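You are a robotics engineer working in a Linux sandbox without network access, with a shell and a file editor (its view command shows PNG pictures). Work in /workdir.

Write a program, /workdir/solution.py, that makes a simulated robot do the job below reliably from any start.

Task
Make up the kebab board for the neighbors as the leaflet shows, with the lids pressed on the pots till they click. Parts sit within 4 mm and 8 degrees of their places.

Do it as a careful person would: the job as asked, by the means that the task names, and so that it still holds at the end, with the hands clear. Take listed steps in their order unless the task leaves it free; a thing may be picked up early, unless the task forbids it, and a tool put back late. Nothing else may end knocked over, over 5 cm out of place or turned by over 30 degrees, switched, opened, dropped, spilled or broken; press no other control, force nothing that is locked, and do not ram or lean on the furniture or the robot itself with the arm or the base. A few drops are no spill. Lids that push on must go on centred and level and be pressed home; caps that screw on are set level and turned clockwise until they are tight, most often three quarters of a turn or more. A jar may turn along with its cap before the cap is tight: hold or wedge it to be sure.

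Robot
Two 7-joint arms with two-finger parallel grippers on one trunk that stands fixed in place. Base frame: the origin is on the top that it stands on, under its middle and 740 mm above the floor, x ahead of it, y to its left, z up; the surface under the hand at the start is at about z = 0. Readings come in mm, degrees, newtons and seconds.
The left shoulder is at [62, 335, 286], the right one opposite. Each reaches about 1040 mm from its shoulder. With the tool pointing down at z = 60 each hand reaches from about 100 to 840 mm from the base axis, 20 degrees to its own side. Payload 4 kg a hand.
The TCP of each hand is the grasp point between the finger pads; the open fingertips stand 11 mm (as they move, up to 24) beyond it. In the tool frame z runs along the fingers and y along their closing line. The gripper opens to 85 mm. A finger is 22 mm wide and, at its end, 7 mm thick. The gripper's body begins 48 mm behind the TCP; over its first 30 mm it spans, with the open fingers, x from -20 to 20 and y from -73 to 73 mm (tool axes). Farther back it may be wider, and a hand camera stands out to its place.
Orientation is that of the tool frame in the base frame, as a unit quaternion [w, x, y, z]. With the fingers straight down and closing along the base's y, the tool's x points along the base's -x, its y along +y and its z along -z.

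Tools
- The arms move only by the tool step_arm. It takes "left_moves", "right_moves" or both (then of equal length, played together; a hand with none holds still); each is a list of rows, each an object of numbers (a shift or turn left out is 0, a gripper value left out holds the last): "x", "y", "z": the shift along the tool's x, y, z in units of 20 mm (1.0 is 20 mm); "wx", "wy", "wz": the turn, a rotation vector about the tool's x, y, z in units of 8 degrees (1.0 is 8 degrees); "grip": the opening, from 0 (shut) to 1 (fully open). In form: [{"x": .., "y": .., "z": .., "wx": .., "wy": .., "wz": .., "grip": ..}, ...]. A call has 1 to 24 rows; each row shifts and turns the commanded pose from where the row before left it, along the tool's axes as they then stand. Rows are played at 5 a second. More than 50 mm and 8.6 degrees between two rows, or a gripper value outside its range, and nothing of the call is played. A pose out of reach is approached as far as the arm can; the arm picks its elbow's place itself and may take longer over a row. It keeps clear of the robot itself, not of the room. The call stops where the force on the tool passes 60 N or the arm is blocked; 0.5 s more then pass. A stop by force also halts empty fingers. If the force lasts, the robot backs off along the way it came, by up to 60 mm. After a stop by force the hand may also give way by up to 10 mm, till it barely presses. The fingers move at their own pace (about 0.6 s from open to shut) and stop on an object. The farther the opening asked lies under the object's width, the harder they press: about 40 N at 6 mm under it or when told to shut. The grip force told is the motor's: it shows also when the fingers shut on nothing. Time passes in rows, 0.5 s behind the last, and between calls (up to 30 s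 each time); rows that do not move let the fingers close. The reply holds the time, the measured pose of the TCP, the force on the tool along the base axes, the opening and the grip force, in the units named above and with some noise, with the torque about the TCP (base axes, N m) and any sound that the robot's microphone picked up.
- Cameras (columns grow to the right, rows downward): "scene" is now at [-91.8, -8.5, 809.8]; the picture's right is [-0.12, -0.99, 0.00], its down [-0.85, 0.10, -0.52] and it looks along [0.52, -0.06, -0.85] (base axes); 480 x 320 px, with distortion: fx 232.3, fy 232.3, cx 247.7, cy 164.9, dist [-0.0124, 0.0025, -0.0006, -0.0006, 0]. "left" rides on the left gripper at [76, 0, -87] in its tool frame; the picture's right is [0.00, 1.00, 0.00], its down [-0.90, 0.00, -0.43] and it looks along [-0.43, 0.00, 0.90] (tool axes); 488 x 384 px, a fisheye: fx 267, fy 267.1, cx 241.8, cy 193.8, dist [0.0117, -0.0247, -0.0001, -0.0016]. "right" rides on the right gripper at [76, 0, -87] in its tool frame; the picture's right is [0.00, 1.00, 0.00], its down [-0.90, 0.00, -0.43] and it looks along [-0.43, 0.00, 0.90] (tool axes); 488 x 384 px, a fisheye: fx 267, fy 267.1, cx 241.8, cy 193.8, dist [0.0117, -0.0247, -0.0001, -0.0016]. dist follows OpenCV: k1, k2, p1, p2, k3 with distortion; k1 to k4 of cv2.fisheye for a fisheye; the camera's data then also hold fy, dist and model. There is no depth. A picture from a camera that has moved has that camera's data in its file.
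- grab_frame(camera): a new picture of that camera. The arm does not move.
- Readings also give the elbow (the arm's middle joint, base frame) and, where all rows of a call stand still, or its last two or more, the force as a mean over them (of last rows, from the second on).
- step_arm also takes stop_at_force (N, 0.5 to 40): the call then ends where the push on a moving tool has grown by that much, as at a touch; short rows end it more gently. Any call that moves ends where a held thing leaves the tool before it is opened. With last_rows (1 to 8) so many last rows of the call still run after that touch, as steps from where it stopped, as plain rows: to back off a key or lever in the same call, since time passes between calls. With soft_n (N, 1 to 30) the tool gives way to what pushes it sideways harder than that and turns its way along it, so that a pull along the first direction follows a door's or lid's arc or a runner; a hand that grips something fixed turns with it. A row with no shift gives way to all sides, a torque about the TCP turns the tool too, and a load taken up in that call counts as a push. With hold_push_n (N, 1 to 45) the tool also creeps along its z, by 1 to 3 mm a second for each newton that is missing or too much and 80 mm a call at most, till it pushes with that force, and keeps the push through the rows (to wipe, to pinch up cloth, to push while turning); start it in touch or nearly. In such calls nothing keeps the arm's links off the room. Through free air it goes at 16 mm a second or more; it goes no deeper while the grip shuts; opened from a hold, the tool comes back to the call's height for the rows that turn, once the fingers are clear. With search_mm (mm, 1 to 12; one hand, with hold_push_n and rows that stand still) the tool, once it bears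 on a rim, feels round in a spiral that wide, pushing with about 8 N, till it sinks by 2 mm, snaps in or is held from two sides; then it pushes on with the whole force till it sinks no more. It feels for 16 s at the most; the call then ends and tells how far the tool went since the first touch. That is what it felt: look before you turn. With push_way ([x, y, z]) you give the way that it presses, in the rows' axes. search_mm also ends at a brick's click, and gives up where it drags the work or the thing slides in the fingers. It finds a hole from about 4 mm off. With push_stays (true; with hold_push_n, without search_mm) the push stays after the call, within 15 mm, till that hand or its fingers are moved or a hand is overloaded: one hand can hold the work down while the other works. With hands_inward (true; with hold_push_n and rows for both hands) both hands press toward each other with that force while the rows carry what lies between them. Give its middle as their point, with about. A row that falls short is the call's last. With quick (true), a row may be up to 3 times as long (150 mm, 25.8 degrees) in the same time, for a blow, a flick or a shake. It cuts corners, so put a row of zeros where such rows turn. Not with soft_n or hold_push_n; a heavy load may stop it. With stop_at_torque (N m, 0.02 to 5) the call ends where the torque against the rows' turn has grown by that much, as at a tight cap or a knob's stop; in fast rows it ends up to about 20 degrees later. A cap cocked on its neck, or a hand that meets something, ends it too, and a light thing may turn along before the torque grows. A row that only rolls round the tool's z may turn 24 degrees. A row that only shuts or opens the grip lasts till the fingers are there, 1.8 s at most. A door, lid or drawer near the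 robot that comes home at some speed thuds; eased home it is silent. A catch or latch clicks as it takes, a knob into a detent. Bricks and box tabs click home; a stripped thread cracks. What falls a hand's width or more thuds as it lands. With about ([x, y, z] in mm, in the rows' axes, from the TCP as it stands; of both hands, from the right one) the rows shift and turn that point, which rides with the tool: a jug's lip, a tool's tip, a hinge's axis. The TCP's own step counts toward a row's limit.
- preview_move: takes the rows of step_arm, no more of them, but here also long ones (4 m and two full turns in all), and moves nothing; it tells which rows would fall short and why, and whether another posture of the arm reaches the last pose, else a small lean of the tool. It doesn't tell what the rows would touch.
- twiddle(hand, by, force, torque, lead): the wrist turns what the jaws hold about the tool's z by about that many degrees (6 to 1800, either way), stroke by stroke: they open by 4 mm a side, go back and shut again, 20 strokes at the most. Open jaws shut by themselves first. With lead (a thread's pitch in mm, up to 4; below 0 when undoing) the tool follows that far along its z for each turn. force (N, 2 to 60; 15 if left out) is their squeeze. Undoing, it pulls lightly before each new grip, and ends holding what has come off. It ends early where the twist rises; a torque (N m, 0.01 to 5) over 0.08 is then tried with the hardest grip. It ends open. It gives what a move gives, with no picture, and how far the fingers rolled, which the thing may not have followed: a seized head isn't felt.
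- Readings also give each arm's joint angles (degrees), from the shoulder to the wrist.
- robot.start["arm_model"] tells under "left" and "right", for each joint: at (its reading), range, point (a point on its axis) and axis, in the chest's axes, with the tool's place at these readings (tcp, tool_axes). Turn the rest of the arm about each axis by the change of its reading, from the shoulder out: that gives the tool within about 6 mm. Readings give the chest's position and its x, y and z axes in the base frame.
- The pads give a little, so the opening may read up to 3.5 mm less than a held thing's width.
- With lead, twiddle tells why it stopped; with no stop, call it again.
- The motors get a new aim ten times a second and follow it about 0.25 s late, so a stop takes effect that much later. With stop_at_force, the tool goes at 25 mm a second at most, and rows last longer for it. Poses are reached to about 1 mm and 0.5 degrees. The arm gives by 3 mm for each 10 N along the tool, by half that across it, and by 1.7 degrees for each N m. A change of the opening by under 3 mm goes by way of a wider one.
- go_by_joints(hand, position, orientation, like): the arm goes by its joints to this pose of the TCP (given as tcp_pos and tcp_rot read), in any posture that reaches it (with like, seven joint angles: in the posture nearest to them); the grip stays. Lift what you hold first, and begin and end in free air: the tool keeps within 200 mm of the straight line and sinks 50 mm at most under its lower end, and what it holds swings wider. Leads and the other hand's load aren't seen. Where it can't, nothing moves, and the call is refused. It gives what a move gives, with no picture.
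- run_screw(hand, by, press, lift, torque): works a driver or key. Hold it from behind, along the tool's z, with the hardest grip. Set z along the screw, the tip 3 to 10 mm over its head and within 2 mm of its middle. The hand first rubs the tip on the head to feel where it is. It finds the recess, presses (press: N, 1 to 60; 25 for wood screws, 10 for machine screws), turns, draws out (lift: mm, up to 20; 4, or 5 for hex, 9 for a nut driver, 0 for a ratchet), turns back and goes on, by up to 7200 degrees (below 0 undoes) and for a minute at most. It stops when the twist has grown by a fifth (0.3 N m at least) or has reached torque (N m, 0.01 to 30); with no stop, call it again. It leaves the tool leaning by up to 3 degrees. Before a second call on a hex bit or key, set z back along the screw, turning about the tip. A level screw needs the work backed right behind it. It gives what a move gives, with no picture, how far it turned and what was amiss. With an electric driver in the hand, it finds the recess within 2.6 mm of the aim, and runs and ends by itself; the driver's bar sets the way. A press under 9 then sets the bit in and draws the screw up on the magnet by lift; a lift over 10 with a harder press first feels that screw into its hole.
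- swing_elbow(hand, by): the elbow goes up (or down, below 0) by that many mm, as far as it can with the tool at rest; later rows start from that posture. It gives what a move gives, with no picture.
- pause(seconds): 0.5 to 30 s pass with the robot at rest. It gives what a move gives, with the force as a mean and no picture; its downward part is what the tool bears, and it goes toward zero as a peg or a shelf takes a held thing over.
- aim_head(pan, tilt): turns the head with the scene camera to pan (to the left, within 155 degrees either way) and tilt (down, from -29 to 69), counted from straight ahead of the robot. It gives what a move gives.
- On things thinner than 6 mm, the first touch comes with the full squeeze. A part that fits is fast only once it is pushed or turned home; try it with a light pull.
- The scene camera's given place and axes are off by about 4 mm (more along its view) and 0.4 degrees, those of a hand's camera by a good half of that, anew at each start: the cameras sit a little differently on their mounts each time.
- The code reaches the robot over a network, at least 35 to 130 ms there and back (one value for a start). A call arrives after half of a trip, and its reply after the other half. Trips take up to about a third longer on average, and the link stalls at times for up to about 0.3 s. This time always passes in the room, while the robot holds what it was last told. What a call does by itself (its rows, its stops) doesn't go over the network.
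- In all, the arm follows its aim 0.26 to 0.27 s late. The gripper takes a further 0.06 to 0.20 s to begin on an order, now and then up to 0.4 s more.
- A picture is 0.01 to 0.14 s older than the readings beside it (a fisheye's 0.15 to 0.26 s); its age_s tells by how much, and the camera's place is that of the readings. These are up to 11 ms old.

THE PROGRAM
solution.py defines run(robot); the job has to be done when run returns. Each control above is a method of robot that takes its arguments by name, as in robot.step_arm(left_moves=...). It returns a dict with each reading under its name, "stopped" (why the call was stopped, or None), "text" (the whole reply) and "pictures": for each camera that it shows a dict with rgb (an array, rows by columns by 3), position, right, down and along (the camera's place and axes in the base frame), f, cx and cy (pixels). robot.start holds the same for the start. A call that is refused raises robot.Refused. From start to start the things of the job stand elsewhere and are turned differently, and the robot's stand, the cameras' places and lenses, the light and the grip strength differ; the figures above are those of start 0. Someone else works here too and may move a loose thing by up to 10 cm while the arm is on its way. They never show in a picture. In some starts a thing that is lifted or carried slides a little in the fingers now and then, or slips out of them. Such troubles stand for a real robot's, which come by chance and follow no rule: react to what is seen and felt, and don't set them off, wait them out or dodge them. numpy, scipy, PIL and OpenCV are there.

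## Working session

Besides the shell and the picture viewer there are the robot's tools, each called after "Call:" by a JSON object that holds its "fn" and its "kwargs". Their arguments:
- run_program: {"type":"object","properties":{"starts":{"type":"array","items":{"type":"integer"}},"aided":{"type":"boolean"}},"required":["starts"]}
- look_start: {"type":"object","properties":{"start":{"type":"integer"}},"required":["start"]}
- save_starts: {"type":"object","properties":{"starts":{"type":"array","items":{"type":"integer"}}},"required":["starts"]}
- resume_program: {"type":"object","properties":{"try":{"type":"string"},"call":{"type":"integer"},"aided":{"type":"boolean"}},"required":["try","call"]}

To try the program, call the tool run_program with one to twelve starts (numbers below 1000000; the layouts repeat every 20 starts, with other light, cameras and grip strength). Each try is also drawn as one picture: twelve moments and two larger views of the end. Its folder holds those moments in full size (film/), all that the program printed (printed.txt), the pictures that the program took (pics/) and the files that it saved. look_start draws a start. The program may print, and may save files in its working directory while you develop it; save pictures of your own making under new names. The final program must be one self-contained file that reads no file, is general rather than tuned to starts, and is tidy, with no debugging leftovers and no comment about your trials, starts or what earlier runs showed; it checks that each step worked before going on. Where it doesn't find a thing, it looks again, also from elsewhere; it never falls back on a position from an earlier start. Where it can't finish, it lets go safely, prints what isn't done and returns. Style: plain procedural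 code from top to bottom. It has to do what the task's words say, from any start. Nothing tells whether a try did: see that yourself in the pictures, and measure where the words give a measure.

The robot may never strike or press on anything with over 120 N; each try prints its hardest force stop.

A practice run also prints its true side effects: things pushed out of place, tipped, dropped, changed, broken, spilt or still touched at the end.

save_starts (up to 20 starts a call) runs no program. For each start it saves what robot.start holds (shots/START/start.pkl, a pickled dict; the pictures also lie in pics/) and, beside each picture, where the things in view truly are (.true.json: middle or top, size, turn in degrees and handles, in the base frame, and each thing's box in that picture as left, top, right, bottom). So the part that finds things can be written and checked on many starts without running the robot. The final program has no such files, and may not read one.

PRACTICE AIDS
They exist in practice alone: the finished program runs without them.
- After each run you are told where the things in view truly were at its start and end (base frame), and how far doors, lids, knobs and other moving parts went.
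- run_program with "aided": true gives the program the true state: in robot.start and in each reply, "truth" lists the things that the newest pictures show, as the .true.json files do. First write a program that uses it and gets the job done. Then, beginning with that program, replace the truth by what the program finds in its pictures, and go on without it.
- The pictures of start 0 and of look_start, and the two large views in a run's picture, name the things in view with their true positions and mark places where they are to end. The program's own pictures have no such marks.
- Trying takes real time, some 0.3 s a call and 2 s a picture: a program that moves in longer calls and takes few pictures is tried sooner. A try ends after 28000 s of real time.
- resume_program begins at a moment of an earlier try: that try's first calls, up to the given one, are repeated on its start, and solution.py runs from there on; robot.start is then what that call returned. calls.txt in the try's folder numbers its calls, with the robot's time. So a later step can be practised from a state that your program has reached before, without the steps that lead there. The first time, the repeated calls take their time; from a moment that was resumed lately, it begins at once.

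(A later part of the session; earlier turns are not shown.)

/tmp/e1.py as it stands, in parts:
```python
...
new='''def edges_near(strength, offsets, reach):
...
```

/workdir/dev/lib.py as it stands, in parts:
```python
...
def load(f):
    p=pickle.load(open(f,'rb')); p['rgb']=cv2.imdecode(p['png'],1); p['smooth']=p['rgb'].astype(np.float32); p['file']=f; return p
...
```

```bash
cd /workdir; sed -n 1210,1686p solution.py
```

```text
    target, pics = (spot[0], spot[1], max(spot[2], 20)), []
    for side in (0, 120, 240):
        yaws = STATE['side'] + side + np.arange(-40, 41, 20)
        pics += glance(target, 120, yaws=yaws, leans=[20]) or glance(target, 170, yaws=yaws, leans=(10, 0, -10))
    return pics


def identify(kind, spot, pics):
    """Notes the thing of this kind that the pictures show near the spot, in whatever attitude."""
    usual, fallen = (detect(pics, kind, THINGS, spot, 70, fallen) if pics else [] for fallen in (False, True))
    for thing in sorted(usual + fallen, key=lambda thing: 0.03 * thing['fallen'] - thing['score']):
        sure = thing['edges'] > 0.52 and thing['colours'] > 0.45 or thing['edges'] > 0.66 and thing['colours'] > 0.25
        if sure and not any(apart(thing['pose'], other['pose']) < 9 for other in THINGS):
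            THINGS.append(dict(thing, pose=nearest_spin(kind, thing['pose'], thing['pose']), pics=pics))
            return


def find_again(thing, spot):
    """Looks at a thing that is not as expected from all sides, and notes it anew."""
    pics = all_round(spot)
    forget(thing)
    STATE['last_seen'] = spot
    identify(thing['kind'], spot, pics)


def search(kind, near):
    """Looks for one more thing of a kind, in any attitude: first near a spot, then all over the table."""
    count, near = missing(kind), np.array([min(near[0], STATE['wall'] - 130), near[1], 20])
    spots = sorted(grid((130, 330, 530), range(-700, 701, 200), [20]), key=lambda spot: norm(spot - near))
    for spot in [near, *spots]:
        for pic in glance(spot, 220):
            for guess in detect([pic], kind, THINGS, spot, 250, True):
                if missing(kind) > 0 and guess['score'] > 0.4:
                    identify(kind, guess['pose'][:3, 3], all_round(guess['pose'][:3, 3]))
            if missing(kind) >= count:
                scan([pic], [kind])
        if missing(kind) < count:
            return


# ---------------------------------------------------------------- choosing a grip

def spins_of(kind):
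    return np.array([level((0, 0, 0), spin) for spin in sorted({0, 180, *KINDS[kind]['spins']})])


def nearest_spin(kind, place, like):
    """Of the poses in which a thing looks the same, the one that is turned most like another."""
    spins = KINDS[kind]['spins']
    if kind == 'kebab':
        return place @ pose(turn=(np.degrees(np.arctan2(-place[2, 1], place[2, 2])), 0, 0))
    if len(spins) > 2:
        across = inv(place)[:3, :3] @ like[:3, 0]
        spins = [np.degrees(np.arctan2(across[1], across[0]))]
    return max((place @ level((0, 0, 0), spin) for spin in spins), key=lambda option: option[:3, 0] @ like[:3, 0])


def seat_of(step):
    kind, place = STEPS[step]
    if kind == 'lid':
        return raised(placed(step - 3)['pose'], 19)
    return STATE['board'] @ place


def grips_of(kind):
    """The tool poses, in a thing's frame, in which it can be set into its seat, each with what its slant costs."""
    spec = KINDS[kind]
    slants = [(lean, 0) for lean in (0, 10, -10, 20, -20, 30, -30, 40, -40)]
    slants += [(0, roll) for roll in (8, -8, 16, -16) if kind == 'kebab']
    for along in {'rest': (0, 50, -50), 'kebab': (0, 25, -25)}.get(kind, (0,)):
        for lean, roll in slants:
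            slope, rise = np.sin(np.radians(lean)), 27 * abs(np.sin(np.radians(roll)))
            tips = (along + 16 * slope, 0, spec['tip'] + 11 * abs(slope) + rise)
            grip = pose(turn=(roll, 0, 0)) @ tool_pose(tips, 0, lean)
            yield behind(grip, fingertip(spec['width'])), (lean ** 2 + 8 * roll ** 2) / 12 + 60 * (along != 0)


def pinches_of(thing):
    """The tool poses, in a thing's frame, that hold it from above as it lies, each with its width and its cost."""
    for middle, across, width in KINDS[thing['kind']]['pinches']:
        for side in (1, -1):
            turn = Rotation.align_vectors([side * np.array(across)], [(0, 1, 0)])[0]
            frame = pose(middle, turn.as_rotvec(degrees=True))
            down = -(thing['pose'] @ frame)[2, :3]
            for lean in range(-45, 46, 15):
                tool = frame @ pose(turn=(0, np.degrees(np.arctan2(down[0], down[2])) + lean, 0))
                slant = angle(tool[:3, 2], -thing['pose'][2, :3])
                for past in (2.5, 9) if slant < 65 else ():
                    cost = slant ** 2 / 60 + 20 - 2 * past + (middle[0] / 20) ** 2
                    yield behind(tool, fingertip(width) - past), width, cost


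def reluctance(tools):
    """What it costs to try again where a grip came to nothing."""
    return sum(60 * (norm((tools - miss)[:, :3] * (40, 40, 40, 1), axis=(1, 2)) < 20) for miss in MISSES)


def seat_trouble(hand, step, grip, solids):
    """What it costs to set a thing into its seat, for each of the grip's spins."""
    kind = STEPS[step][0]
    costs = trouble(hand, seat_of(step) @ spins_of(kind) @ grip, KINDS[kind]['opening'], solids, (0, 40, HOVER))
    return costs if kind == 'kebab' else costs.min()


def plan(thing, step):
    """The cheapest way for one hand to hold a thing both where it is and at its seat."""
    kind, options = thing['kind'], []
    spec, solids, spins = KINDS[kind], obstacles(thing), spins_of(kind)
    for hand in HANDS:
        for grip, slant in grips_of(kind):
            if options and slant >= min(option['cost'] for option in options):
                continue
            tools = thing['pose'] @ spins @ grip
            cost = trouble(hand, tools, spec['opening'], solids, (0, 40, HOVER)) + reluctance(tools)
            cost += seat_trouble(hand, step, grip, solids) + slant + 25 * ARMS[hand]['parked']
            options.append(dict(cost=cost.min(), hand=hand, grip=spins[cost.argmin()] @ grip,
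                                width=spec['width'], opening=spec['opening']))
    return min(options, key=lambda option: option['cost'])


def plan_relay(thing, step):
    """The cheapest way for one hand to lift a thing as it lies, so that the other can take it over."""
    solids, pinches, options = obstacles(thing), [], []
    for grip, width, slant in pinches_of(thing):
        tool = (thing['pose'] @ grip)[None]
        for opening in {min(width + room, OPEN) for room in (9, 13, 20)}:
            cost = crowding(tool, opening, solids + solids_of(thing['kind'], thing['pose']), (0, 20, 40, HOVER))
            cost += crowding(tool, width, solids) + reluctance(tool) + slant + (width + 20 - opening) ** 2 / 8
            pinches += [dict(cost=cost[0] + awkwardness(hand, tool, (0, HOVER)).min(), hand=hand, grip=grip,
                             width=width, opening=opening) for hand in HANDS if cost[0] < 2 * HOPELESS]
    for pinch in sorted(pinches, key=lambda pinch: pinch['cost'])[:12]:
        if not options or pinch['cost'] + 40 < min(option['cost'] for option in options):
            options.append(dict(pinch, relay=True, cost=pinch['cost'] + plan_meeting(pinch, step, solids)['cost']))
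    return min(options, key=lambda option: option['cost'], default=dict(cost=np.inf))


def plan_meeting(pinch, step, solids):
    """Where and how the other hand takes over a thing that is held in this pinch."""
    kind, giver, taker = STEPS[step][0], pinch['hand'], OTHER[pinch['hand']]
    spec, grips, options = KINDS[kind], [], []
    in_the_way = hand_solids(pinch['grip'], pinch['width']) + gripper_solids(pinch['grip'], pinch['opening'])
    for grip, slant in grips_of(kind):
        tools = spins_of(kind) @ grip
        costs = crowding(tools, spec['opening'], in_the_way, (0, 40, HOVER)) + reluctance(inv(pinch['grip']) @ tools)
        grips += zip(costs + slant + seat_trouble(taker, step, grip, solids), tools)
    places = poses(np.repeat([(330, 0, 250), (400, 0, 220)], 500, 0), Rotation.random(1000, 0))
    giving = awkwardness(giver, places @ pinch['grip'], (0, 80)).min(1)
    places = places[np.argsort(giving)[:150]]
    giving = trouble(giver, places @ pinch['grip'], OPEN, solids, (0, 80))
    for cost, grip in sorted(grips, key=lambda option: option[0])[:4]:
        wrists = (places @ (behind(pinch['grip'], WRIST) - behind(grip, WRIST)))[:, 1, 3] * MIRROR[giver][1]
        taking = trouble(taker, places @ grip, OPEN, solids, (0, HOVER))
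        costs = cost + (giving + taking) / 2 + np.maximum(300 - wrists, 0) ** 2 / 100
        options.append(dict(cost=costs.min(), hand=taker, grip=grip, width=spec['width'], opening=spec['opening'],
                            place=places[costs.argmin()]))
    return min(options, key=lambda option: option['cost'])


def choose(step):
    """The waiting thing that is best taken for this step, a fallen one first, and the way to take it."""
    options = []
    for thing in waiting(STEPS[step][0]):
        way = plan(thing, step)
        if thing['fallen'] and way['cost'] > 150:
            way = min(way, plan_relay(thing, step), key=lambda option: option['cost'] + 100 * ('relay' in option))
        options.append((way['cost'] - 50 * thing['score'] - 300 * thing['fallen'], thing, way))
    return min(options, key=lambda option: option[0])[1:]


# ---------------------------------------------------------------- picking up

def refit(thing, pic):
    """Corrects a thing's pose by one more picture. Tells whether it shows there as expected."""
    kind = thing['kind']
    if thing['fallen']:
        place = fit(kind, thing['pose'], thing['pics'] + [pic], (2, 2, 2, 4, 3, 3))[0]
        edges = fit(kind, place, [pic], (0.3,) * 6)[1]
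    else:
        sigma = (0.3 if kind == 'pita' else 3, 3, 0.7, 0, 0, 2)
        place, edges, _, _ = fit(kind, thing['pose'], [pic], sigma, floor=KINDS[kind]['stand'] - 1)
    if edges < 0.42 or apart(place, thing['pose']) > 10 or kind == 'kebab' and direction([pic], place) < -0.7:
        return False
    thing['pose'] = nearest_spin(kind, place, thing['pose'])
    return True


def peek(hand):
    """A picture from beside the hand's place, for a thing that it sees edge-on from there."""
    start, sides = ARMS[hand]['aim'], np.array([70, -70, 45, -45, 0])
    tools = start @ [pose((0, side, 0)) for side in sides]
    move(hand, tools[np.argmin(trouble(hand, tools, OPEN, obstacles()) - 2 * np.abs(sides))])
    pic = look(hand)
    move(hand, start)
    return pic


def grasp(thing, way):
    """From above a thing, looks closer and shuts the fingers on it. Tells whether they hold it."""
    hand, grip, start = way['hand'], way['grip'], ARMS[way['hand']]['aim']
    set_gap(hand, way['opening'])
    if move(hand, behind(thing['pose'] @ grip, 40), 12, stop_at_force=8) and refit(thing, look(hand)):
        goal = thing['pose'] @ grip
        steer(hand, behind(goal, 36))
        feel(hand, goal[:3, 3] - tool_of(hand)[:3, 3], 6)
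        if apart(goal, tool_of(hand)) < (7.5 if thing['kind'] == 'kebab' else 4):
            set_gap(hand, 0)
        if -5 < gap_of(hand) - way['width'] < 3:
            in_hand = pose((inv(tool_of(hand)) @ goal)[:3, 3] * (1, 0, 1)) @ inv(grip)
            ARMS[hand]['load'] = dict(thing, in_hand=in_hand, width=gap_of(hand))
            return True
        set_gap(hand, way['opening'])
    MISSES.extend([thing['pose'] @ grip, thing['pose'] @ grip @ level((0, 0, 0), 180)])
    withdraw(hand, apart(start, tool_of(hand)))
    set_gap(hand, OPEN)
    return False


def drag(thing):
    """Draws a thing toward more room with the shut fingertips. Gives the spot where it should now be."""
    solids, points = obstacles(thing), KINDS[thing['kind']]['skin'][:, 0]
    ways = np.r_[ring(15, 0), ring(28, 0), ring(42, 0)]
    places = np.array([[pose(share * way) @ thing['pose'] for share in (0, 0.5, 1)] for way in ways])
    room = clearances(places, np.c_[points, np.zeros(len(points))], solids)
    blocked = np.maximum(np.minimum(room[:, :1], 1) - 1 - room, 0).sum((1, 2))
    costs = (np.maximum(30 - room[:, 2], 0) ** 2).sum(1) + 300 * blocked + 3 * norm(ways, axis=1)
    costs += 5 * np.abs(ways @ thing['pose'][:3, 0]) * (thing['kind'] == 'kebab')
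    way = ways[np.argmin(costs + STATE['random'].uniform(0, 100, len(ways)))]
    plumb = thing['pose'][:3, 3] + grid([0], [0], range(100))
    top = plumb[distance(plumb, solids_of(thing['kind'], thing['pose'])[0]) < 0][-1]
    tools = np.array([behind(tool_pose(top, yaw, lean), fingertip(0))
                      for yaw in range(0, 360, 30) for lean in (-15, 0, 15)])
    hand, tool = easiest(HANDS, tools, 0, solids, crowding(pose(way) @ tools, 0, solids))
    travel(hand, behind(tool, 80), 80)
    set_gap(hand, 0)
    if move(hand, behind(tool, 20), 12, stop_at_force=8) and not feel(hand, 26 * tool[:3, 2], 4):
        play(hand, [pose(share * way) @ ARMS[hand]['aim'] for share in np.linspace(-0.3, 1, 20).clip(0)], hold_push_n=6)
    release(hand, 0, 80)
    return top + way


def pick(step):
    """Tries to pick up a thing for this step. Gives the hand that holds it, or None."""
    kind = STEPS[step][0]
    thing, way = choose(step)
    hand, expected = way['hand'], thing['pose']
    STATE['last_seen'] = expected[:3, 3]
    if (thing['fallen'] or kind in ('kebab', 'lid')) and way['cost'] > 400 - 70 * len(MISSES):
        MISSES.clear()
        find_again(thing, drag(thing))
        return None
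    MISSES.append(expected @ way['grip'])
    if way['cost'] > 4 * HOPELESS:
        forget(thing)
        raise RuntimeError('no hand can grip the %s' % kind)
    travel(hand, behind(expected @ way['grip'], HOVER), HOVER)
    MISSES.pop()
    pic = look(hand)
    if thing['fallen']:
        seen = refit(thing, pic)
    else:
        pics = [pic, peek(hand)] if kind in ('rest', 'pita') else [pic]
        scan(pics, [other for other in PARTS if waiting(other) or missing(other) > 0])
        thing = min(waiting(kind), key=lambda other: apart(other['pose'], expected), default=thing)
        seen = apart(thing['pose'], expected) < 25 and any(thing is other for other in THINGS)
        if not seen and missing(kind) <= 0:
            return None
        thing['pose'] = nearest_spin(kind, thing['pose'], expected)
        if seen and norm(turn_of(inv(expected) @ thing['pose'])) > 12:
            return None
    if not seen or not grasp(thing, way):
        if seen or thing['fallen']:
            find_again(thing, expected[:3, 3])
        else:
            search(kind, expected[:3, 3])
        return None
    ROOM.extend(stand_of(thing))
    forget(thing)
    shift(hand, (0, 0, 30), 8)
    move(hand, raised(behind(ARMS[hand]['aim'], 70), 70 * (1 + tool_of(hand)[2, 2])))
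    return hand_over(way, step) if 'relay' in way else hand


def hand_over(pinch, step):
    """Passes what is held in this pinch to the other hand. Gives that hand, or None where it does not get it."""
    giver, taker = pinch['hand'], OTHER[pinch['hand']]
    load = ARMS[giver]['load']
    for _ in range(4):
        relay = plan_meeting(dict(pinch, grip=inv(load['in_hand'])), step, obstacles())
        if holds(giver):
            travel(giver, relay['place'] @ inv(load['in_hand']))
        if not holds(giver):
            return None
        tool, expected = tool_of(giver), tool_of(giver) @ load['in_hand']
        fly(taker, behind(expected @ relay['grip'], HOVER), HOVER)
        pics = [look(giver), look(taker)]
        starts = [tool @ pose((0, 0, slide)) @ load['in_hand'] @ upset
                  for slide in (0, 6, 12) for upset in (np.eye(4), *upsets(load['kind']))]
        fits = [fit(load['kind'], start, pics, (3, 1.5, 3, 3, 4, 3), pivot=tool) for start in starts]
        found = max(fits, key=lambda result: result[1] + 0.04 * result[0][:3, 2] @ expected[:3, 2])[0]
        thing = dict(load, pose=nearest_spin(load['kind'], found, expected), pics=pics)
        if holds(giver) and angle(found[:3, 2], expected[:3, 2]) < 20:
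            if grasp(thing, relay):
                ARMS[taker]['load']['pose'] = level((*load['pose'][:2, 3], 50))
                release(giver, pinch['opening'], 80)
                park(giver)
                return taker
            MISSES.append(load['in_hand'] @ relay['grip'])
        load['pose'], load['in_hand'] = load['pose'] @ inv(expected) @ thing['pose'], inv(tool) @ thing['pose']
    return None


def release(hand, opening, by=HOVER):
    set_gap(hand, opening)
    ARMS[hand]['load'] = None
    withdraw(hand, by)
    set_gap(hand, OPEN)


# ---------------------------------------------------------------- setting down

def measure(hand, step):
    """Looks at how the load sits in the fingers and where its seat is. Tells whether the board is as expected."""
    load, pic, tool = ARMS[hand]['load'], look(hand), tool_of(hand)
    kind, place = load['kind'], tool @ load['in_hand']
    if kind not in ('kebab', 'pita'):
        pivot = level(tool[:3, 3], np.degrees(np.arctan2(-tool[0, 1], tool[1, 1])))
        fits = [fit(kind, raised(place, -slide), [pic], (1, 0.3, 3, 0.3, 2.5, 0.3), pivot) for slide in (0, 8, 16)]
        found, edges, _, _ = fits[np.argmax([result[1] - 0.02 * index for index, result in enumerate(fits)])]
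        if edges > 0.45:
            place, load['in_hand'] = found, inv(tool) @ found
    held = solids_of(kind, place)
    board, edges, seen, _ = fit('board', STATE['board'], [pic], (2, 2, 0, 0, 0, 0.5), blockers=covers() + held)
    if edges > 0.55:
        set_board(board)
    if kind == 'lid':
        pot = placed(step - 3)
        found, pot_edges, _, _ = fit(pot['kind'], pot['pose'], [pic], (1, 1, 0, 0, 0, 0), floor=28, blockers=held)
        if pot_edges > 0.45:
            pot['pose'] = found
    return edges > 0.5 or seen < 0.15


def lower(hand, step, seat, aside):
    """Lowers the load toward its seat till it touches. Gives how far above its place it came to rest."""
    kind = STEPS[step][0]
    for index, height in enumerate(KINDS[kind]['depth'] + np.array([9, 6, 4, 2])):
        if index == 1 and holds(hand):
            measure(hand, step)
        goal = nearest_spin(kind, seat_of(step), seat) @ pose((0, aside, 0)) @ inv(ARMS[hand]['load']['in_hand'])
        if not holds(hand) or not steer(hand, raised(goal, height), 1 if index < 2 else 0.7, stop_at_force=4):
            break
    else:
        feel(hand, (0, 0, goal[2, 3] - tool_of(hand)[2, 3] - 5), 4, 3)
    return tool_of(hand)[2, 3] - goal[2, 3]


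def deliver(hand, step):
    """Tries to set the hand's load into its seat. Tells whether it was let go there."""
    load, spec = ARMS[hand]['load'], KINDS[STEPS[step][0]]
    STATE['clicked'] = False
    for attempt, aside in enumerate((0, 0, 1.5, -1.5, 0)):
        seats = np.array([seat_of(step) @ level((0, 0, 0), spin) for spin in spec['spins']])
        seat = seats[trouble(hand, seats @ inv(load['in_hand']), spec['opening'], obstacles(), (0, 40, HOVER)).argmin()]
        travel(hand, raised(seat @ inv(load['in_hand']), 80), 80)
        if holds(hand) and not measure(hand, step):
            locate_board()
            continue
        early = lower(hand, step, seat, aside) if holds(hand) else np.inf
        if not holds(hand):
            return False
        if load['kind'] == 'lid' and early < 12:
            play(hand, [ARMS[hand]['aim']] * 8, hold_push_n=18)
        if STATE['clicked'] if load['kind'] == 'lid' else early < (spec['depth'] - 4 if attempt < 4 else 30):
            release(hand, spec['opening'])
            THINGS.append(dict(load, pose=nearest_spin(load['kind'], seat_of(step), seat), step=step))
            return True
        shift(hand, (0, 0, max(80 - early, 0)), 12)
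    return False


def let_go(hand):
    """Sets what the hand still holds down where it came from, and opens the fingers."""
    load = ARMS[hand]['load']
    if load and holds(hand):
        try:
            travel(hand, raised(load['pose'] @ inv(load['in_hand']), 60), 60)
        except RuntimeError:
            print('The %s is set down where the hand is.' % load['kind'])
        if holds(hand):
            feel(hand, (0, 0, -tool_of(hand)[2, 3]), 4)
    if load:
        STATE['last_seen'] = tool_of(hand)[:3, 3]
        release(hand, min(load['width'] + 20, OPEN), 80 * holds(hand))
    return load


# ---------------------------------------------------------------- checking the work

def sits(step, pics):
    """Tells whether the pictures show this step's thing in its place."""
    thing = placed(step)
    kind = thing['kind']
    seat = nearest_spin(kind, STATE['board'] @ STEPS[step][1], thing['pose'])
    sigma = (2, 2, 2, 2 * (kind != 'kebab'), 2, 2)
    place, edges, _, _ = fit(kind, seat, pics, sigma, floor=28, blockers=covers(thing))
    rivals = [fit(kind, place @ upset, pics, sigma, floor=28, blockers=covers(thing))[1]
              for upset in upsets(kind) if thing['fallen']]
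    off = turn_of(inv(seat) @ nearest_spin(kind, place, seat))
    if edges + 0.04 < max([0.52, *rivals]) or apart(place, seat) > 3.5 or norm(off) > 6:
        return False
    thing.update(pose=level((*place[:2, 3], seat[2, 3]), turn_of(seat)[2]), fallen=False)
    return True


def verify(step, pics):
    """Checks a step, if need be from all sides. A thing that is off its place counts as waiting again."""
    spot = placed(step)['pose'][:3, 3]
    if (placed(step)['fallen'] or not sits(step, pics)) and not sits(step, all_round(spot)):
        find_again(placed(step), spot)


def review():
    """Looks over the finished board once more."""
    pics = [pic for u in (-110, 110) for pic in all_round(put(STATE['board'], (u, 0, 70)))]
    board, edges, _, _ = fit('board', STATE['board'], pics, (2, 2, 0, 0, 0, 0.5), blockers=covers())
    if edges > 0.55:
        set_board(board)
    for step, (kind, _) in enumerate(STEPS):
        if placed(step) and kind in ('kebab', 'lid', 'pita'):
            verify(step, pics)


# ---------------------------------------------------------------- the job

def do_step(step):
    """Picks up a part, sets it in its place and checks it; starts over where any of that fails."""
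    kind = STEPS[step][0]
    MISSES.clear()
    for _ in range(20):
        if not waiting(kind):
            search(kind, STATE['last_seen'])
        if not waiting(kind):
            raise RuntimeError('no %s was found' % kind)
        try:
            hand = pick(step)
            if hand and holds(hand) and deliver(hand, step):
                verify(step, [look(hand)])
        except RuntimeError as problem:
            print('Trying again:', problem)
        if placed(step):
            return
        if any([let_go(hand) for hand in HANDS]):
            search(kind, STATE['last_seen'])
    raise RuntimeError('the %s could not be set in its place' % kind)


def run(robot):
    begin(robot)
    try:
        survey()
        STATE['last_seen'] = STATE['board'][:3, 3]
        for _ in range(3):
            steps = [step for step in range(len(STEPS)) if not placed(step)]
            for step in steps:
                do_step(step)
            if steps:
                review()
    except Exception as problem:
        print('Stopped:', problem)
    for hand in HANDS:
        try:
            let_go(hand)
            park(hand)
        except (RuntimeError, robot.Refused) as problem:
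            print('The %s hand stays where it is: %s' % (hand, problem))
    undone = ['%s (step %d)' % (kind, step + 1) for step, (kind, _) in enumerate(STEPS) if not placed(step)]
    print('Not done: ' + ', '.join(undone) if undone else 'The kebab board is made up.')
```

```bash
cd /workdir; awk '{if(prev=="pause" && $4!="grab_frame") print "lone pause before", $0; prev=$4}' runs/022_start61/calls.txt; n=$(awk '{if(prev=="pause" && $4!="grab_frame") print $1; prev=$4}' runs/022_start61/calls.txt); sed -n "$((n-30)),$((n+50))p" runs/022_start61/calls.txt | paste - - - ; ls runs/022_start61/pics | grep png | tr '\n' ' '; ls runs/022_start61/film; ls shots | tr '\n' ' '; ls shots/6 shots/6/pics; python3 -c "
import json,glob
f=glob.glob('shots/6/**/*scene.true.json',recursive=True)[0]; d=json.load(open(f)); print(str(d)[:700])"
```

```text
lone pause before 213 420.6 s go_by_joints
183 369.3 s go_by_joints	184 370.3 s pause	185 370.4 s grab_frame
186 378.2 s step_arm	187 381.6 s step_arm	188 382.7 s pause
189 382.7 s grab_frame	190 383.6 s step_arm	191 385.8 s step_arm
192 387.0 s step_arm	193 388.4 s step_arm	194 389.6 s step_arm
195 393.7 s go_by_joints	196 394.8 s pause	197 394.8 s grab_frame
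198 397.7 s step_arm	199 398.8 s pause	200 398.9 s grab_frame
201 399.8 s step_arm	202 400.6 s step_arm	203 401.4 s step_arm
204 403.6 s step_arm	205 404.8 s step_arm	206 406.2 s step_arm
207 407.4 s step_arm	208 408.5 s pause	209 408.6 s grab_frame
210 414.0 s go_by_joints	211 418.5 s go_by_joints	212 419.6 s pause
213 420.6 s go_by_joints	214 421.6 s go_by_joints	215 422.7 s pause
216 422.7 s grab_frame	217 428.2 s step_arm	218 431.5 s step_arm
219 432.6 s pause	220 432.7 s grab_frame	221 433.6 s step_arm
222 435.8 s step_arm	223 436.9 s step_arm	224 438.3 s step_arm
225 439.5 s step_arm	226 444.9 s go_by_joints	227 448.2 s go_by_joints
228 449.3 s pause	229 449.3 s grab_frame	230 452.3 s step_arm
231 453.3 s pause	232 453.4 s grab_frame	233 454.3 s step_arm
234 455.1 s step_arm	235 455.9 s step_arm	236 458.2 s step_arm
237 459.8 s step_arm	238 461.3 s step_arm	239 462.7 s step_arm
240 463.8 s pause	241 463.8 s grab_frame	242 468.7 s go_by_joints
243 473.4 s go_by_joints	244 475.6 s go_by_joints	245 476.7 s pause
246 476.8 s grab_frame	247 483.0 s step_arm	248 486.4 s step_arm
249 487.5 s pause	250 487.6 s grab_frame	251 488.4 s step_arm
252 490.6 s step_arm	253 492.1 s step_arm	254 493.5 s step_arm
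255 494.7 s step_arm	256 498.1 s go_by_joints	257 499.2 s pause
258 499.2 s grab_frame	259 502.8 s step_arm	260 503.9 s pause
261 503.9 s grab_frame	262 505.1 s step_arm	263 505.9 s step_arm
000_left.png 000_right.png 000_scene.png 010_scene.png 014_right.png 018_right.png 022_right.png 026_right.png 033_left.png 037_left.png 041_left.png 045_left.png 049_left.png 053_left.png 057_left.png 061_left.png 068_right.png 071_right.png 077_right.png 080_right.png 086_right.png 095_right.png 099_right.png 107_right.png 111_right.png 120_right.png 125_right.png 129_right.png 135_right.png 144_right.png 147_right.png 157_right.png 160_right.png 165_right.png 173_right.png 177_right.png 186_right.png 189_right.png 194_right.png 202_right.png 206_right.png 215_right.png 218_right.png 223_right.png 231_right.png 235_right.png 244_right.png 252_left.png 256_left.png 266_left.png 269_left.png 278_left.png 284_right.png 288_right.png 297_right.png 300_right.png 309_right.png 312_right.png 317_right.png 325_right.png 328_right.png 338_right.png 341_right.png 345_right.png 350_right.png 353_right.png 357_right.png 360_right.png 364_right.png 372_right.png 376_right.png 385_right.png 388_right.png 392_right.png 401_right.png 404_right.png 414_right.png 418_right.png 422_right.png 432_right.png 435_right.png 445_right.png 450_right.png 454_right.png 463_right.png 466_right.png 477_right.png 480_right.png 483_right.png 488_right.png 497_right.png 500_right.png 510_right.png 513_right.png 516_right.png 521_right.png 529_right.png 532_right.png 542_right.png 545_right.png 548_right.png 553_right.png 561_right.png 564_right.png 573_right.png 577_right.png 580_right.png 583_right.png 586_right.png 589_right.png 592_right.png 00_0s.png
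01_37s.png
02_61s.png
03_106s.png
04_141s.png
05_218s.png
06_280s.png
07_399s.png
08_494s.png
09_687s.png
10_805s.png
11_926s.png
0 1 10 11 12 13 14 15 16 17 18 19 2 3 4 5 6 7 8 9 shots/6:
pics
start.pkl

shots/6/pics:
000_left.json
000_left.png
000_left.true.json
000_right.json
000_right.png
000_right.true.json
000_scene.json
000_scene.png
000_scene.true.json
{'time_s': 0.0, 'things': [{'name': 'serving board', 'centre': [336.0, -18.0, 14.0], 'size': [400.0, 220.0, 28.0], 'yaw': 94.0, 'tilt': 0, 'foot_top_z': [0.0, 28.0], 'box': [206, 135, 299, 187]}, {'name': 'skewer rest', 'centre': [493.0, 353.0, 31.0], 'size': [192.0, 8.0, 46.0], 'yaw': -89.0, 'tilt': 0, 'foot_top_z': [8.0, 54.0], 'box': [151, 128, 194, 135]}, {'name': 'skewer rest', 'centre': [533.0, 353.0, 31.0], 'size': [192.0, 8.0, 46.0], 'yaw': -89.0, 'tilt': 0, 'foot_top_z': [8.0, 54.0], 'box': [153, 121, 195, 129]}, {'name': 'lamb kebab', 'centre': [305.0, 485.0, 13.0], 'size': [200.0, 30.0, 27.0], 'yaw': -179.0, 'tilt': 0, 'foot_top_z': [0.0, 27.0], 'box': [133, 150, 144, 188]}, {'nam
```

View /workdir/runs/022_start61/film.png

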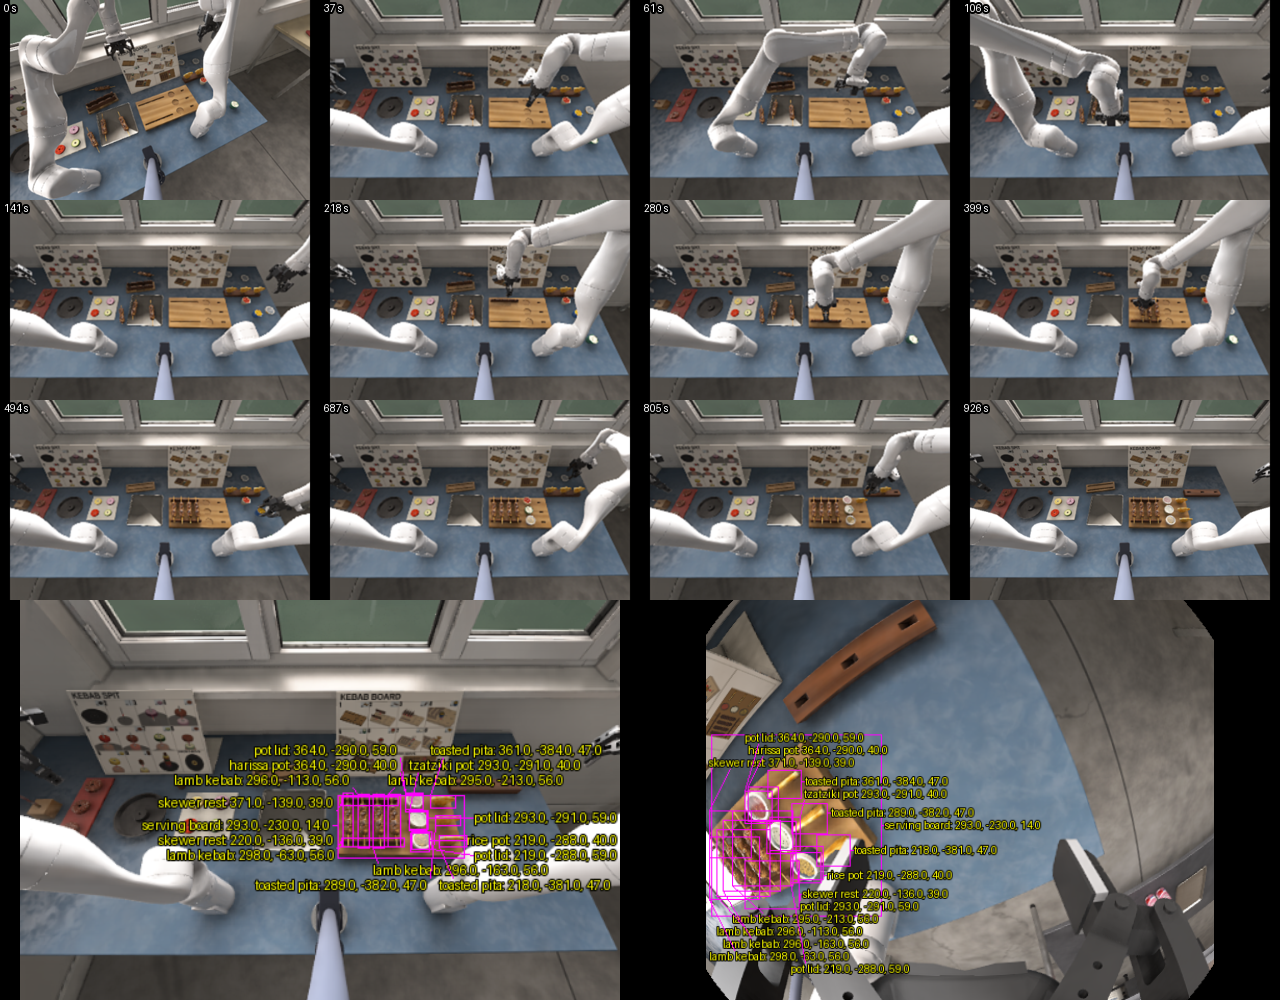

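```bash
cd /workdir; cat > solution.py <<'EOF'
import numpy as np
from PIL import Image
def run(robot):
    print(robot.start['text'])
    for cam in ('scene','left'):
        r=robot.grab_frame(camera=cam)
    print(robot.pause(seconds=0.5)['text'])
EOF
python3 - <<'EOF'
from PIL import Image
ims=[Image.open(f'/workdir/runs/022_start61/pics/{n}.png').convert('RGB') for n in('010_scene','252_left','256_left')]
W=Image.new('RGB',(976,640+384))
W.paste(ims[0].resize((960,640)),(0,0)); W.paste(ims[1],(0,640)); W.paste(ims[2],(488,640)); W.save('/workdir/out/s61.png')
EOF
cat runs/022_start61/pics/252_left.json
```

```text
{"position": [596.6, 91.4, 223.3], "right": [-0.961, 0.2367, -0.1432], "down": [0.1562, 0.8916, 0.425], "along": [0.2283, 0.3861, -0.8937], "f": 267.0, "cx": 241.8, "cy": 193.8, "fy": 267.1, "dist": [0.0117, -0.0247, -0.0001, -0.0016], "model": "fisheye", "age_s": 0.192}
```

Call:
{"fn": "resume_program", "kwargs": {"try": "022_start61", "call": 211}}

```text
start 61: the program ran to its end; ended at 420 s after 3 calls; force stops 1, the hardest at 60 N; side effects: none; picture: runs/023_start61/film.png
truly, at the start (base frame, mm): serving board middle [293.0, -230.0, 14.0], turned -91.0 degrees; skewer rest middle [492.0, 179.0, 31.0], turned -82.0 degrees; skewer rest middle [532.0, 184.0, 31.0], turned -82.0 degrees; lamb kebab middle [326.0, 207.0, 17.0], turned -4.0 degrees; lamb kebab middle [276.0, 288.0, 13.0], turned 14.0 degrees; lamb kebab middle [295.0, 86.0, 17.0], turned 7.0 degrees; lamb kebab middle [644.0, 157.0, 13.0], turned -104.0 degrees; rice pot middle [275.0, -623.0, 21.0], turned -90.0 degrees; toasted pita middle [451.0, -476.0, 47.0], turned -90.0 degrees; tzatziki pot middle [102.0, -650.0, 21.0], turned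 -59.0 degrees; toasted pita middle [450.0, -576.0, 47.0], turned -90.0 degrees; harissa pot middle [374.0, -574.0, 21.0], turned 93.0 degrees; toasted pita middle [450.0, -676.0, 47.0], turned -90.0 degrees; pot lid middle [602.0, -653.0, 5.0], turned 101.0 degrees; pot lid middle [309.0, -737.0, 5.0], turned 41.0 degrees; pot lid middle [644.0, -526.0, 5.0], turned 46.0 degrees
truly, at the end (base frame, mm): serving board middle [293.0, -230.0, 14.0], turned -91.0 degrees; skewer rest middle [371.0, -140.0, 39.0], turned -91.0 degrees; skewer rest middle [220.0, -135.0, 39.0], turned 89.0 degrees; lamb kebab middle [294.0, -212.0, 56.0], turned -2.0 degrees; lamb kebab middle [296.0, -112.0, 56.0], turned -2.0 degrees; lamb kebab middle [296.0, -162.0, 56.0], turned -2.0 degrees; lamb kebab middle [644.0, 157.0, 13.0], turned -104.0 degrees; rice pot middle [275.0, -623.0, 21.0], turned -90.0 degrees; toasted pita middle [451.0, -476.0, 47.0], turned -90.0 degrees; tzatziki pot middle [102.0, -650.0, 21.0], turned -59.0 degrees; toasted pita middle [450.0, -576.0, 47.0], turned -90.0 degrees; harissa pot middle [374.0, -574.0, 21.0], turned 93.0 degrees; toasted pita middle [450.0, -676.0, 47.0], turned -90.0 degrees; pot lid middle [602.0, -653.0, 5.0], turned 101.0 degrees; pot lid middle [309.0, -737.0, 5.0], turned 41.0 degrees; pot lid middle [644.0, -526.0, 5.0], turned 46.0 degrees
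t: 418.5
left_tcp_pos: [622.2, 269.2, 172.9]
left_tcp_rot: [-0.043, 0.737, -0.672, 0.065]
left_ft_force: [-2.4, -0.2, 1.0]
left_torque: [0.05, -0.18, -0.02]
left_finger_gap: 85.2
left_grip_force: 0.1
left_joint angles: [-18.2, 42.4, -43.2, 82.6, 33.8, 58.5, 53.7]
left_elbow: [325.2, 424.4, 599.0]
right_tcp_pos: [280.1, -660.5, 336.1]
right_tcp_rot: [-0.002, -0.5, 0.866, 0.001]
right_ft_force: [-1.1, -0.1, 0.2]
right_torque: [-0.02, -0.02, 0.05]
right_finger_gap: 85.3
right_grip_force: 0.1
right_joint angles: [-100.4, 22.8, -64.6, 86.1, 20.8, 84.2, -84.6]
right_elbow: [24.9, -485.4, 673.1]
chest position: [-0.2, 0.0, 285.8]
chest axes: [[1.0, -0.0001, 0.0], [0.0001, 1.0, 0.0], [0.0, 0.0, 1.0]]
head pan, tilt: [-0.1, 59.9]
stops so far: 1, the hardest at 60 N
stopped (left hand): the force on the tool passed its limit at 60 N (the readings are from after the stop); the commanded pose is now the measured one
t: 419.7
left_tcp_pos: [622.1, 269.3, 173.0]
left_tcp_rot: [-0.043, 0.736, -0.672, 0.065]
left_ft_force: [-2.9, 0.0, 1.6]
left_mean force: [-3.12, -0.2, 1.3]
left_torque: [0.0, -0.23, -0.05]
left_finger_gap: 85.2
left_grip_force: 0.1
left_joint angles: [-18.1, 42.5, -43.2, 82.5, 33.7, 58.7, 53.8]
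left_elbow: [325.2, 424.4, 599.0]
right_tcp_pos: [280.6, -660.1, 336.2]
right_tcp_rot: [-0.002, -0.5, 0.866, 0.001]
right_ft_force: [-0.7, -0.4, 0.2]
right_mean force: [-0.11, -0.07, 0.06]
right_torque: [0.0, 0.02, 0.01]
right_finger_gap: 85.3
right_grip_force: 0.2
right_joint angles: [-100.3, 22.8, -64.6, 86.1, 20.8, 84.2, -84.6]
right_elbow: [24.6, -482.6, 675.2]
chest position: [-0.2, 0.0, 285.8]
chest axes: [[1.0, 0.0, 0.0001], [0.0, 1.0, 0.0], [-0.0001, 0.0, 1.0]]
head pan, tilt: [-0.1, 59.9]
stops so far: 1, the hardest at 60 N
```

View /workdir/out/s61.png

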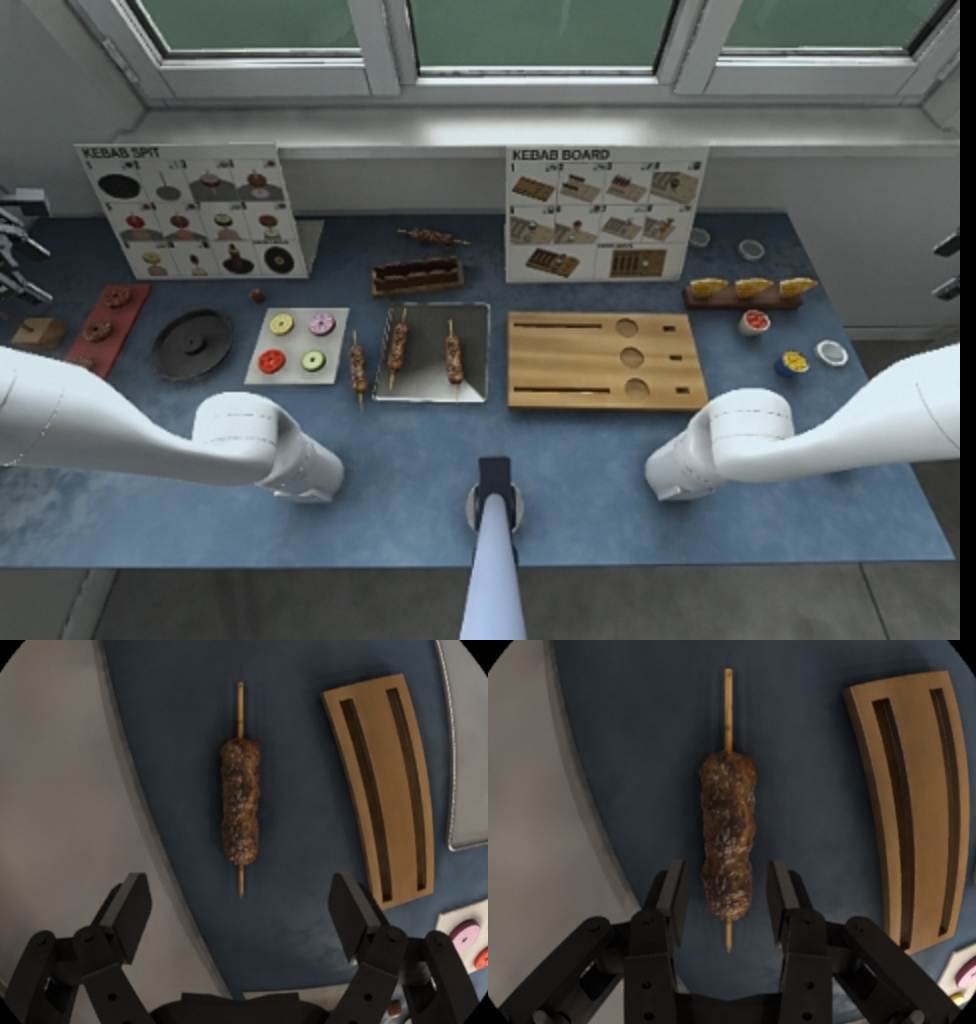

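```bash
cd /workdir; cp dev/final_1.py solution.py; ls runs/023_start61/pics | tail -12; cat dev/lib.py; python3 - <<'EOF'
from PIL import Image
import glob
s=sorted(glob.glob('/workdir/runs/023_start61/pics/*scene.png'))[-1]; l=sorted(glob.glob('/workdir/runs/023_start61/pics/*left.png'))[-1]; print(s,l)
W=Image.new('RGB',(1448,640)); W.paste(Image.open(s).resize((960,640)),(0,0)); W.paste(Image.open(l),(960,0)); W.save('/workdir/out/s61b.png')
EOF
```

```text
248_scene.json
248_scene.png
249_left.json
249_left.png
import sys,pickle,glob,json,time,os
for f in sorted(glob.glob('/workdir/src/[a-y]_*.py')): exec(compile(open(f).read(),f,'exec'))
np.set_printoptions(precision=2,suppress=True,linewidth=190)
NAMES={'serving board':'board','skewer rest':'rest','lamb kebab':'kebab','rice pot':'rice','tzatziki pot':'tzatziki','harissa pot':'harissa','pot lid':'lid','toasted pita':'pita','leaflet':'leaflet'}
def tpose(t):
    c=list(t['centre'])
    if t['name']=='serving board': c[2]=0
    return level(c,t.get('yaw',0))
def qpose(p,q):
    T=np.eye(4); T[:3,:3]=Rotation.from_quat([*q[1:],q[0]]).as_matrix(); T[:3,3]=p; return T
def draw(im,pic,kind,place,seated=-99,col=(0,255,0),sc=2,blockers=()):
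    px,n,_,_=edge_samples(kind,place,pic,place,np.eye(4),seated,list(blockers))
    for (u,v) in px: cv2.circle(im,(int((u+.5)*sc*8-4),int((v+.5)*sc*8-4)),8,col,-1,cv2.LINE_AA,3)
def big(pic,sc=2,g=0.8): return cv2.resize((255*(pic['rgb']/255.)**g).astype(np.uint8),None,fx=sc,fy=sc,interpolation=cv2.INTER_CUBIC)
def sheet(ims,nc,name='a',labels=None,flip=True):
    H=max(i.shape[0] for i in ims);W=max(i.shape[1] for i in ims); out=[]
    for k,i in enumerate(ims):
        if flip and abs(i.shape[0]/i.shape[1]-384/488)<0.003: i=i[::-1,::-1]
        c=np.zeros((H,W,3),np.uint8); c[:i.shape[0],:i.shape[1]]=i
        if labels: cv2.putText(c,labels[k],(4,14),0,0.45,(255,255,0),1)
        out.append(c)
    while len(out)%nc: out.append(out[0]*0)
    cv2.imwrite(f'/workdir/out/{name}.png',np.vstack([np.hstack(out[i:i+nc]) for i in range(0,len(out),nc)])[:,:,::-1])
def tw(T): return np.r_[T[:3,3],turn_of(T)]
def load(f):
    p=pickle.load(open(f,'rb')); p['rgb']=cv2.imdecode(p['png'],1); p['smooth']=p['rgb'].astype(np.float32); p['file']=f; return p
def short(f): return f.split('runs/')[-1].replace('_start','s').replace('.pkl','')
/workdir/runs/023_start61/pics/248_scene.png /workdir/runs/023_start61/pics/249_left.png
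```

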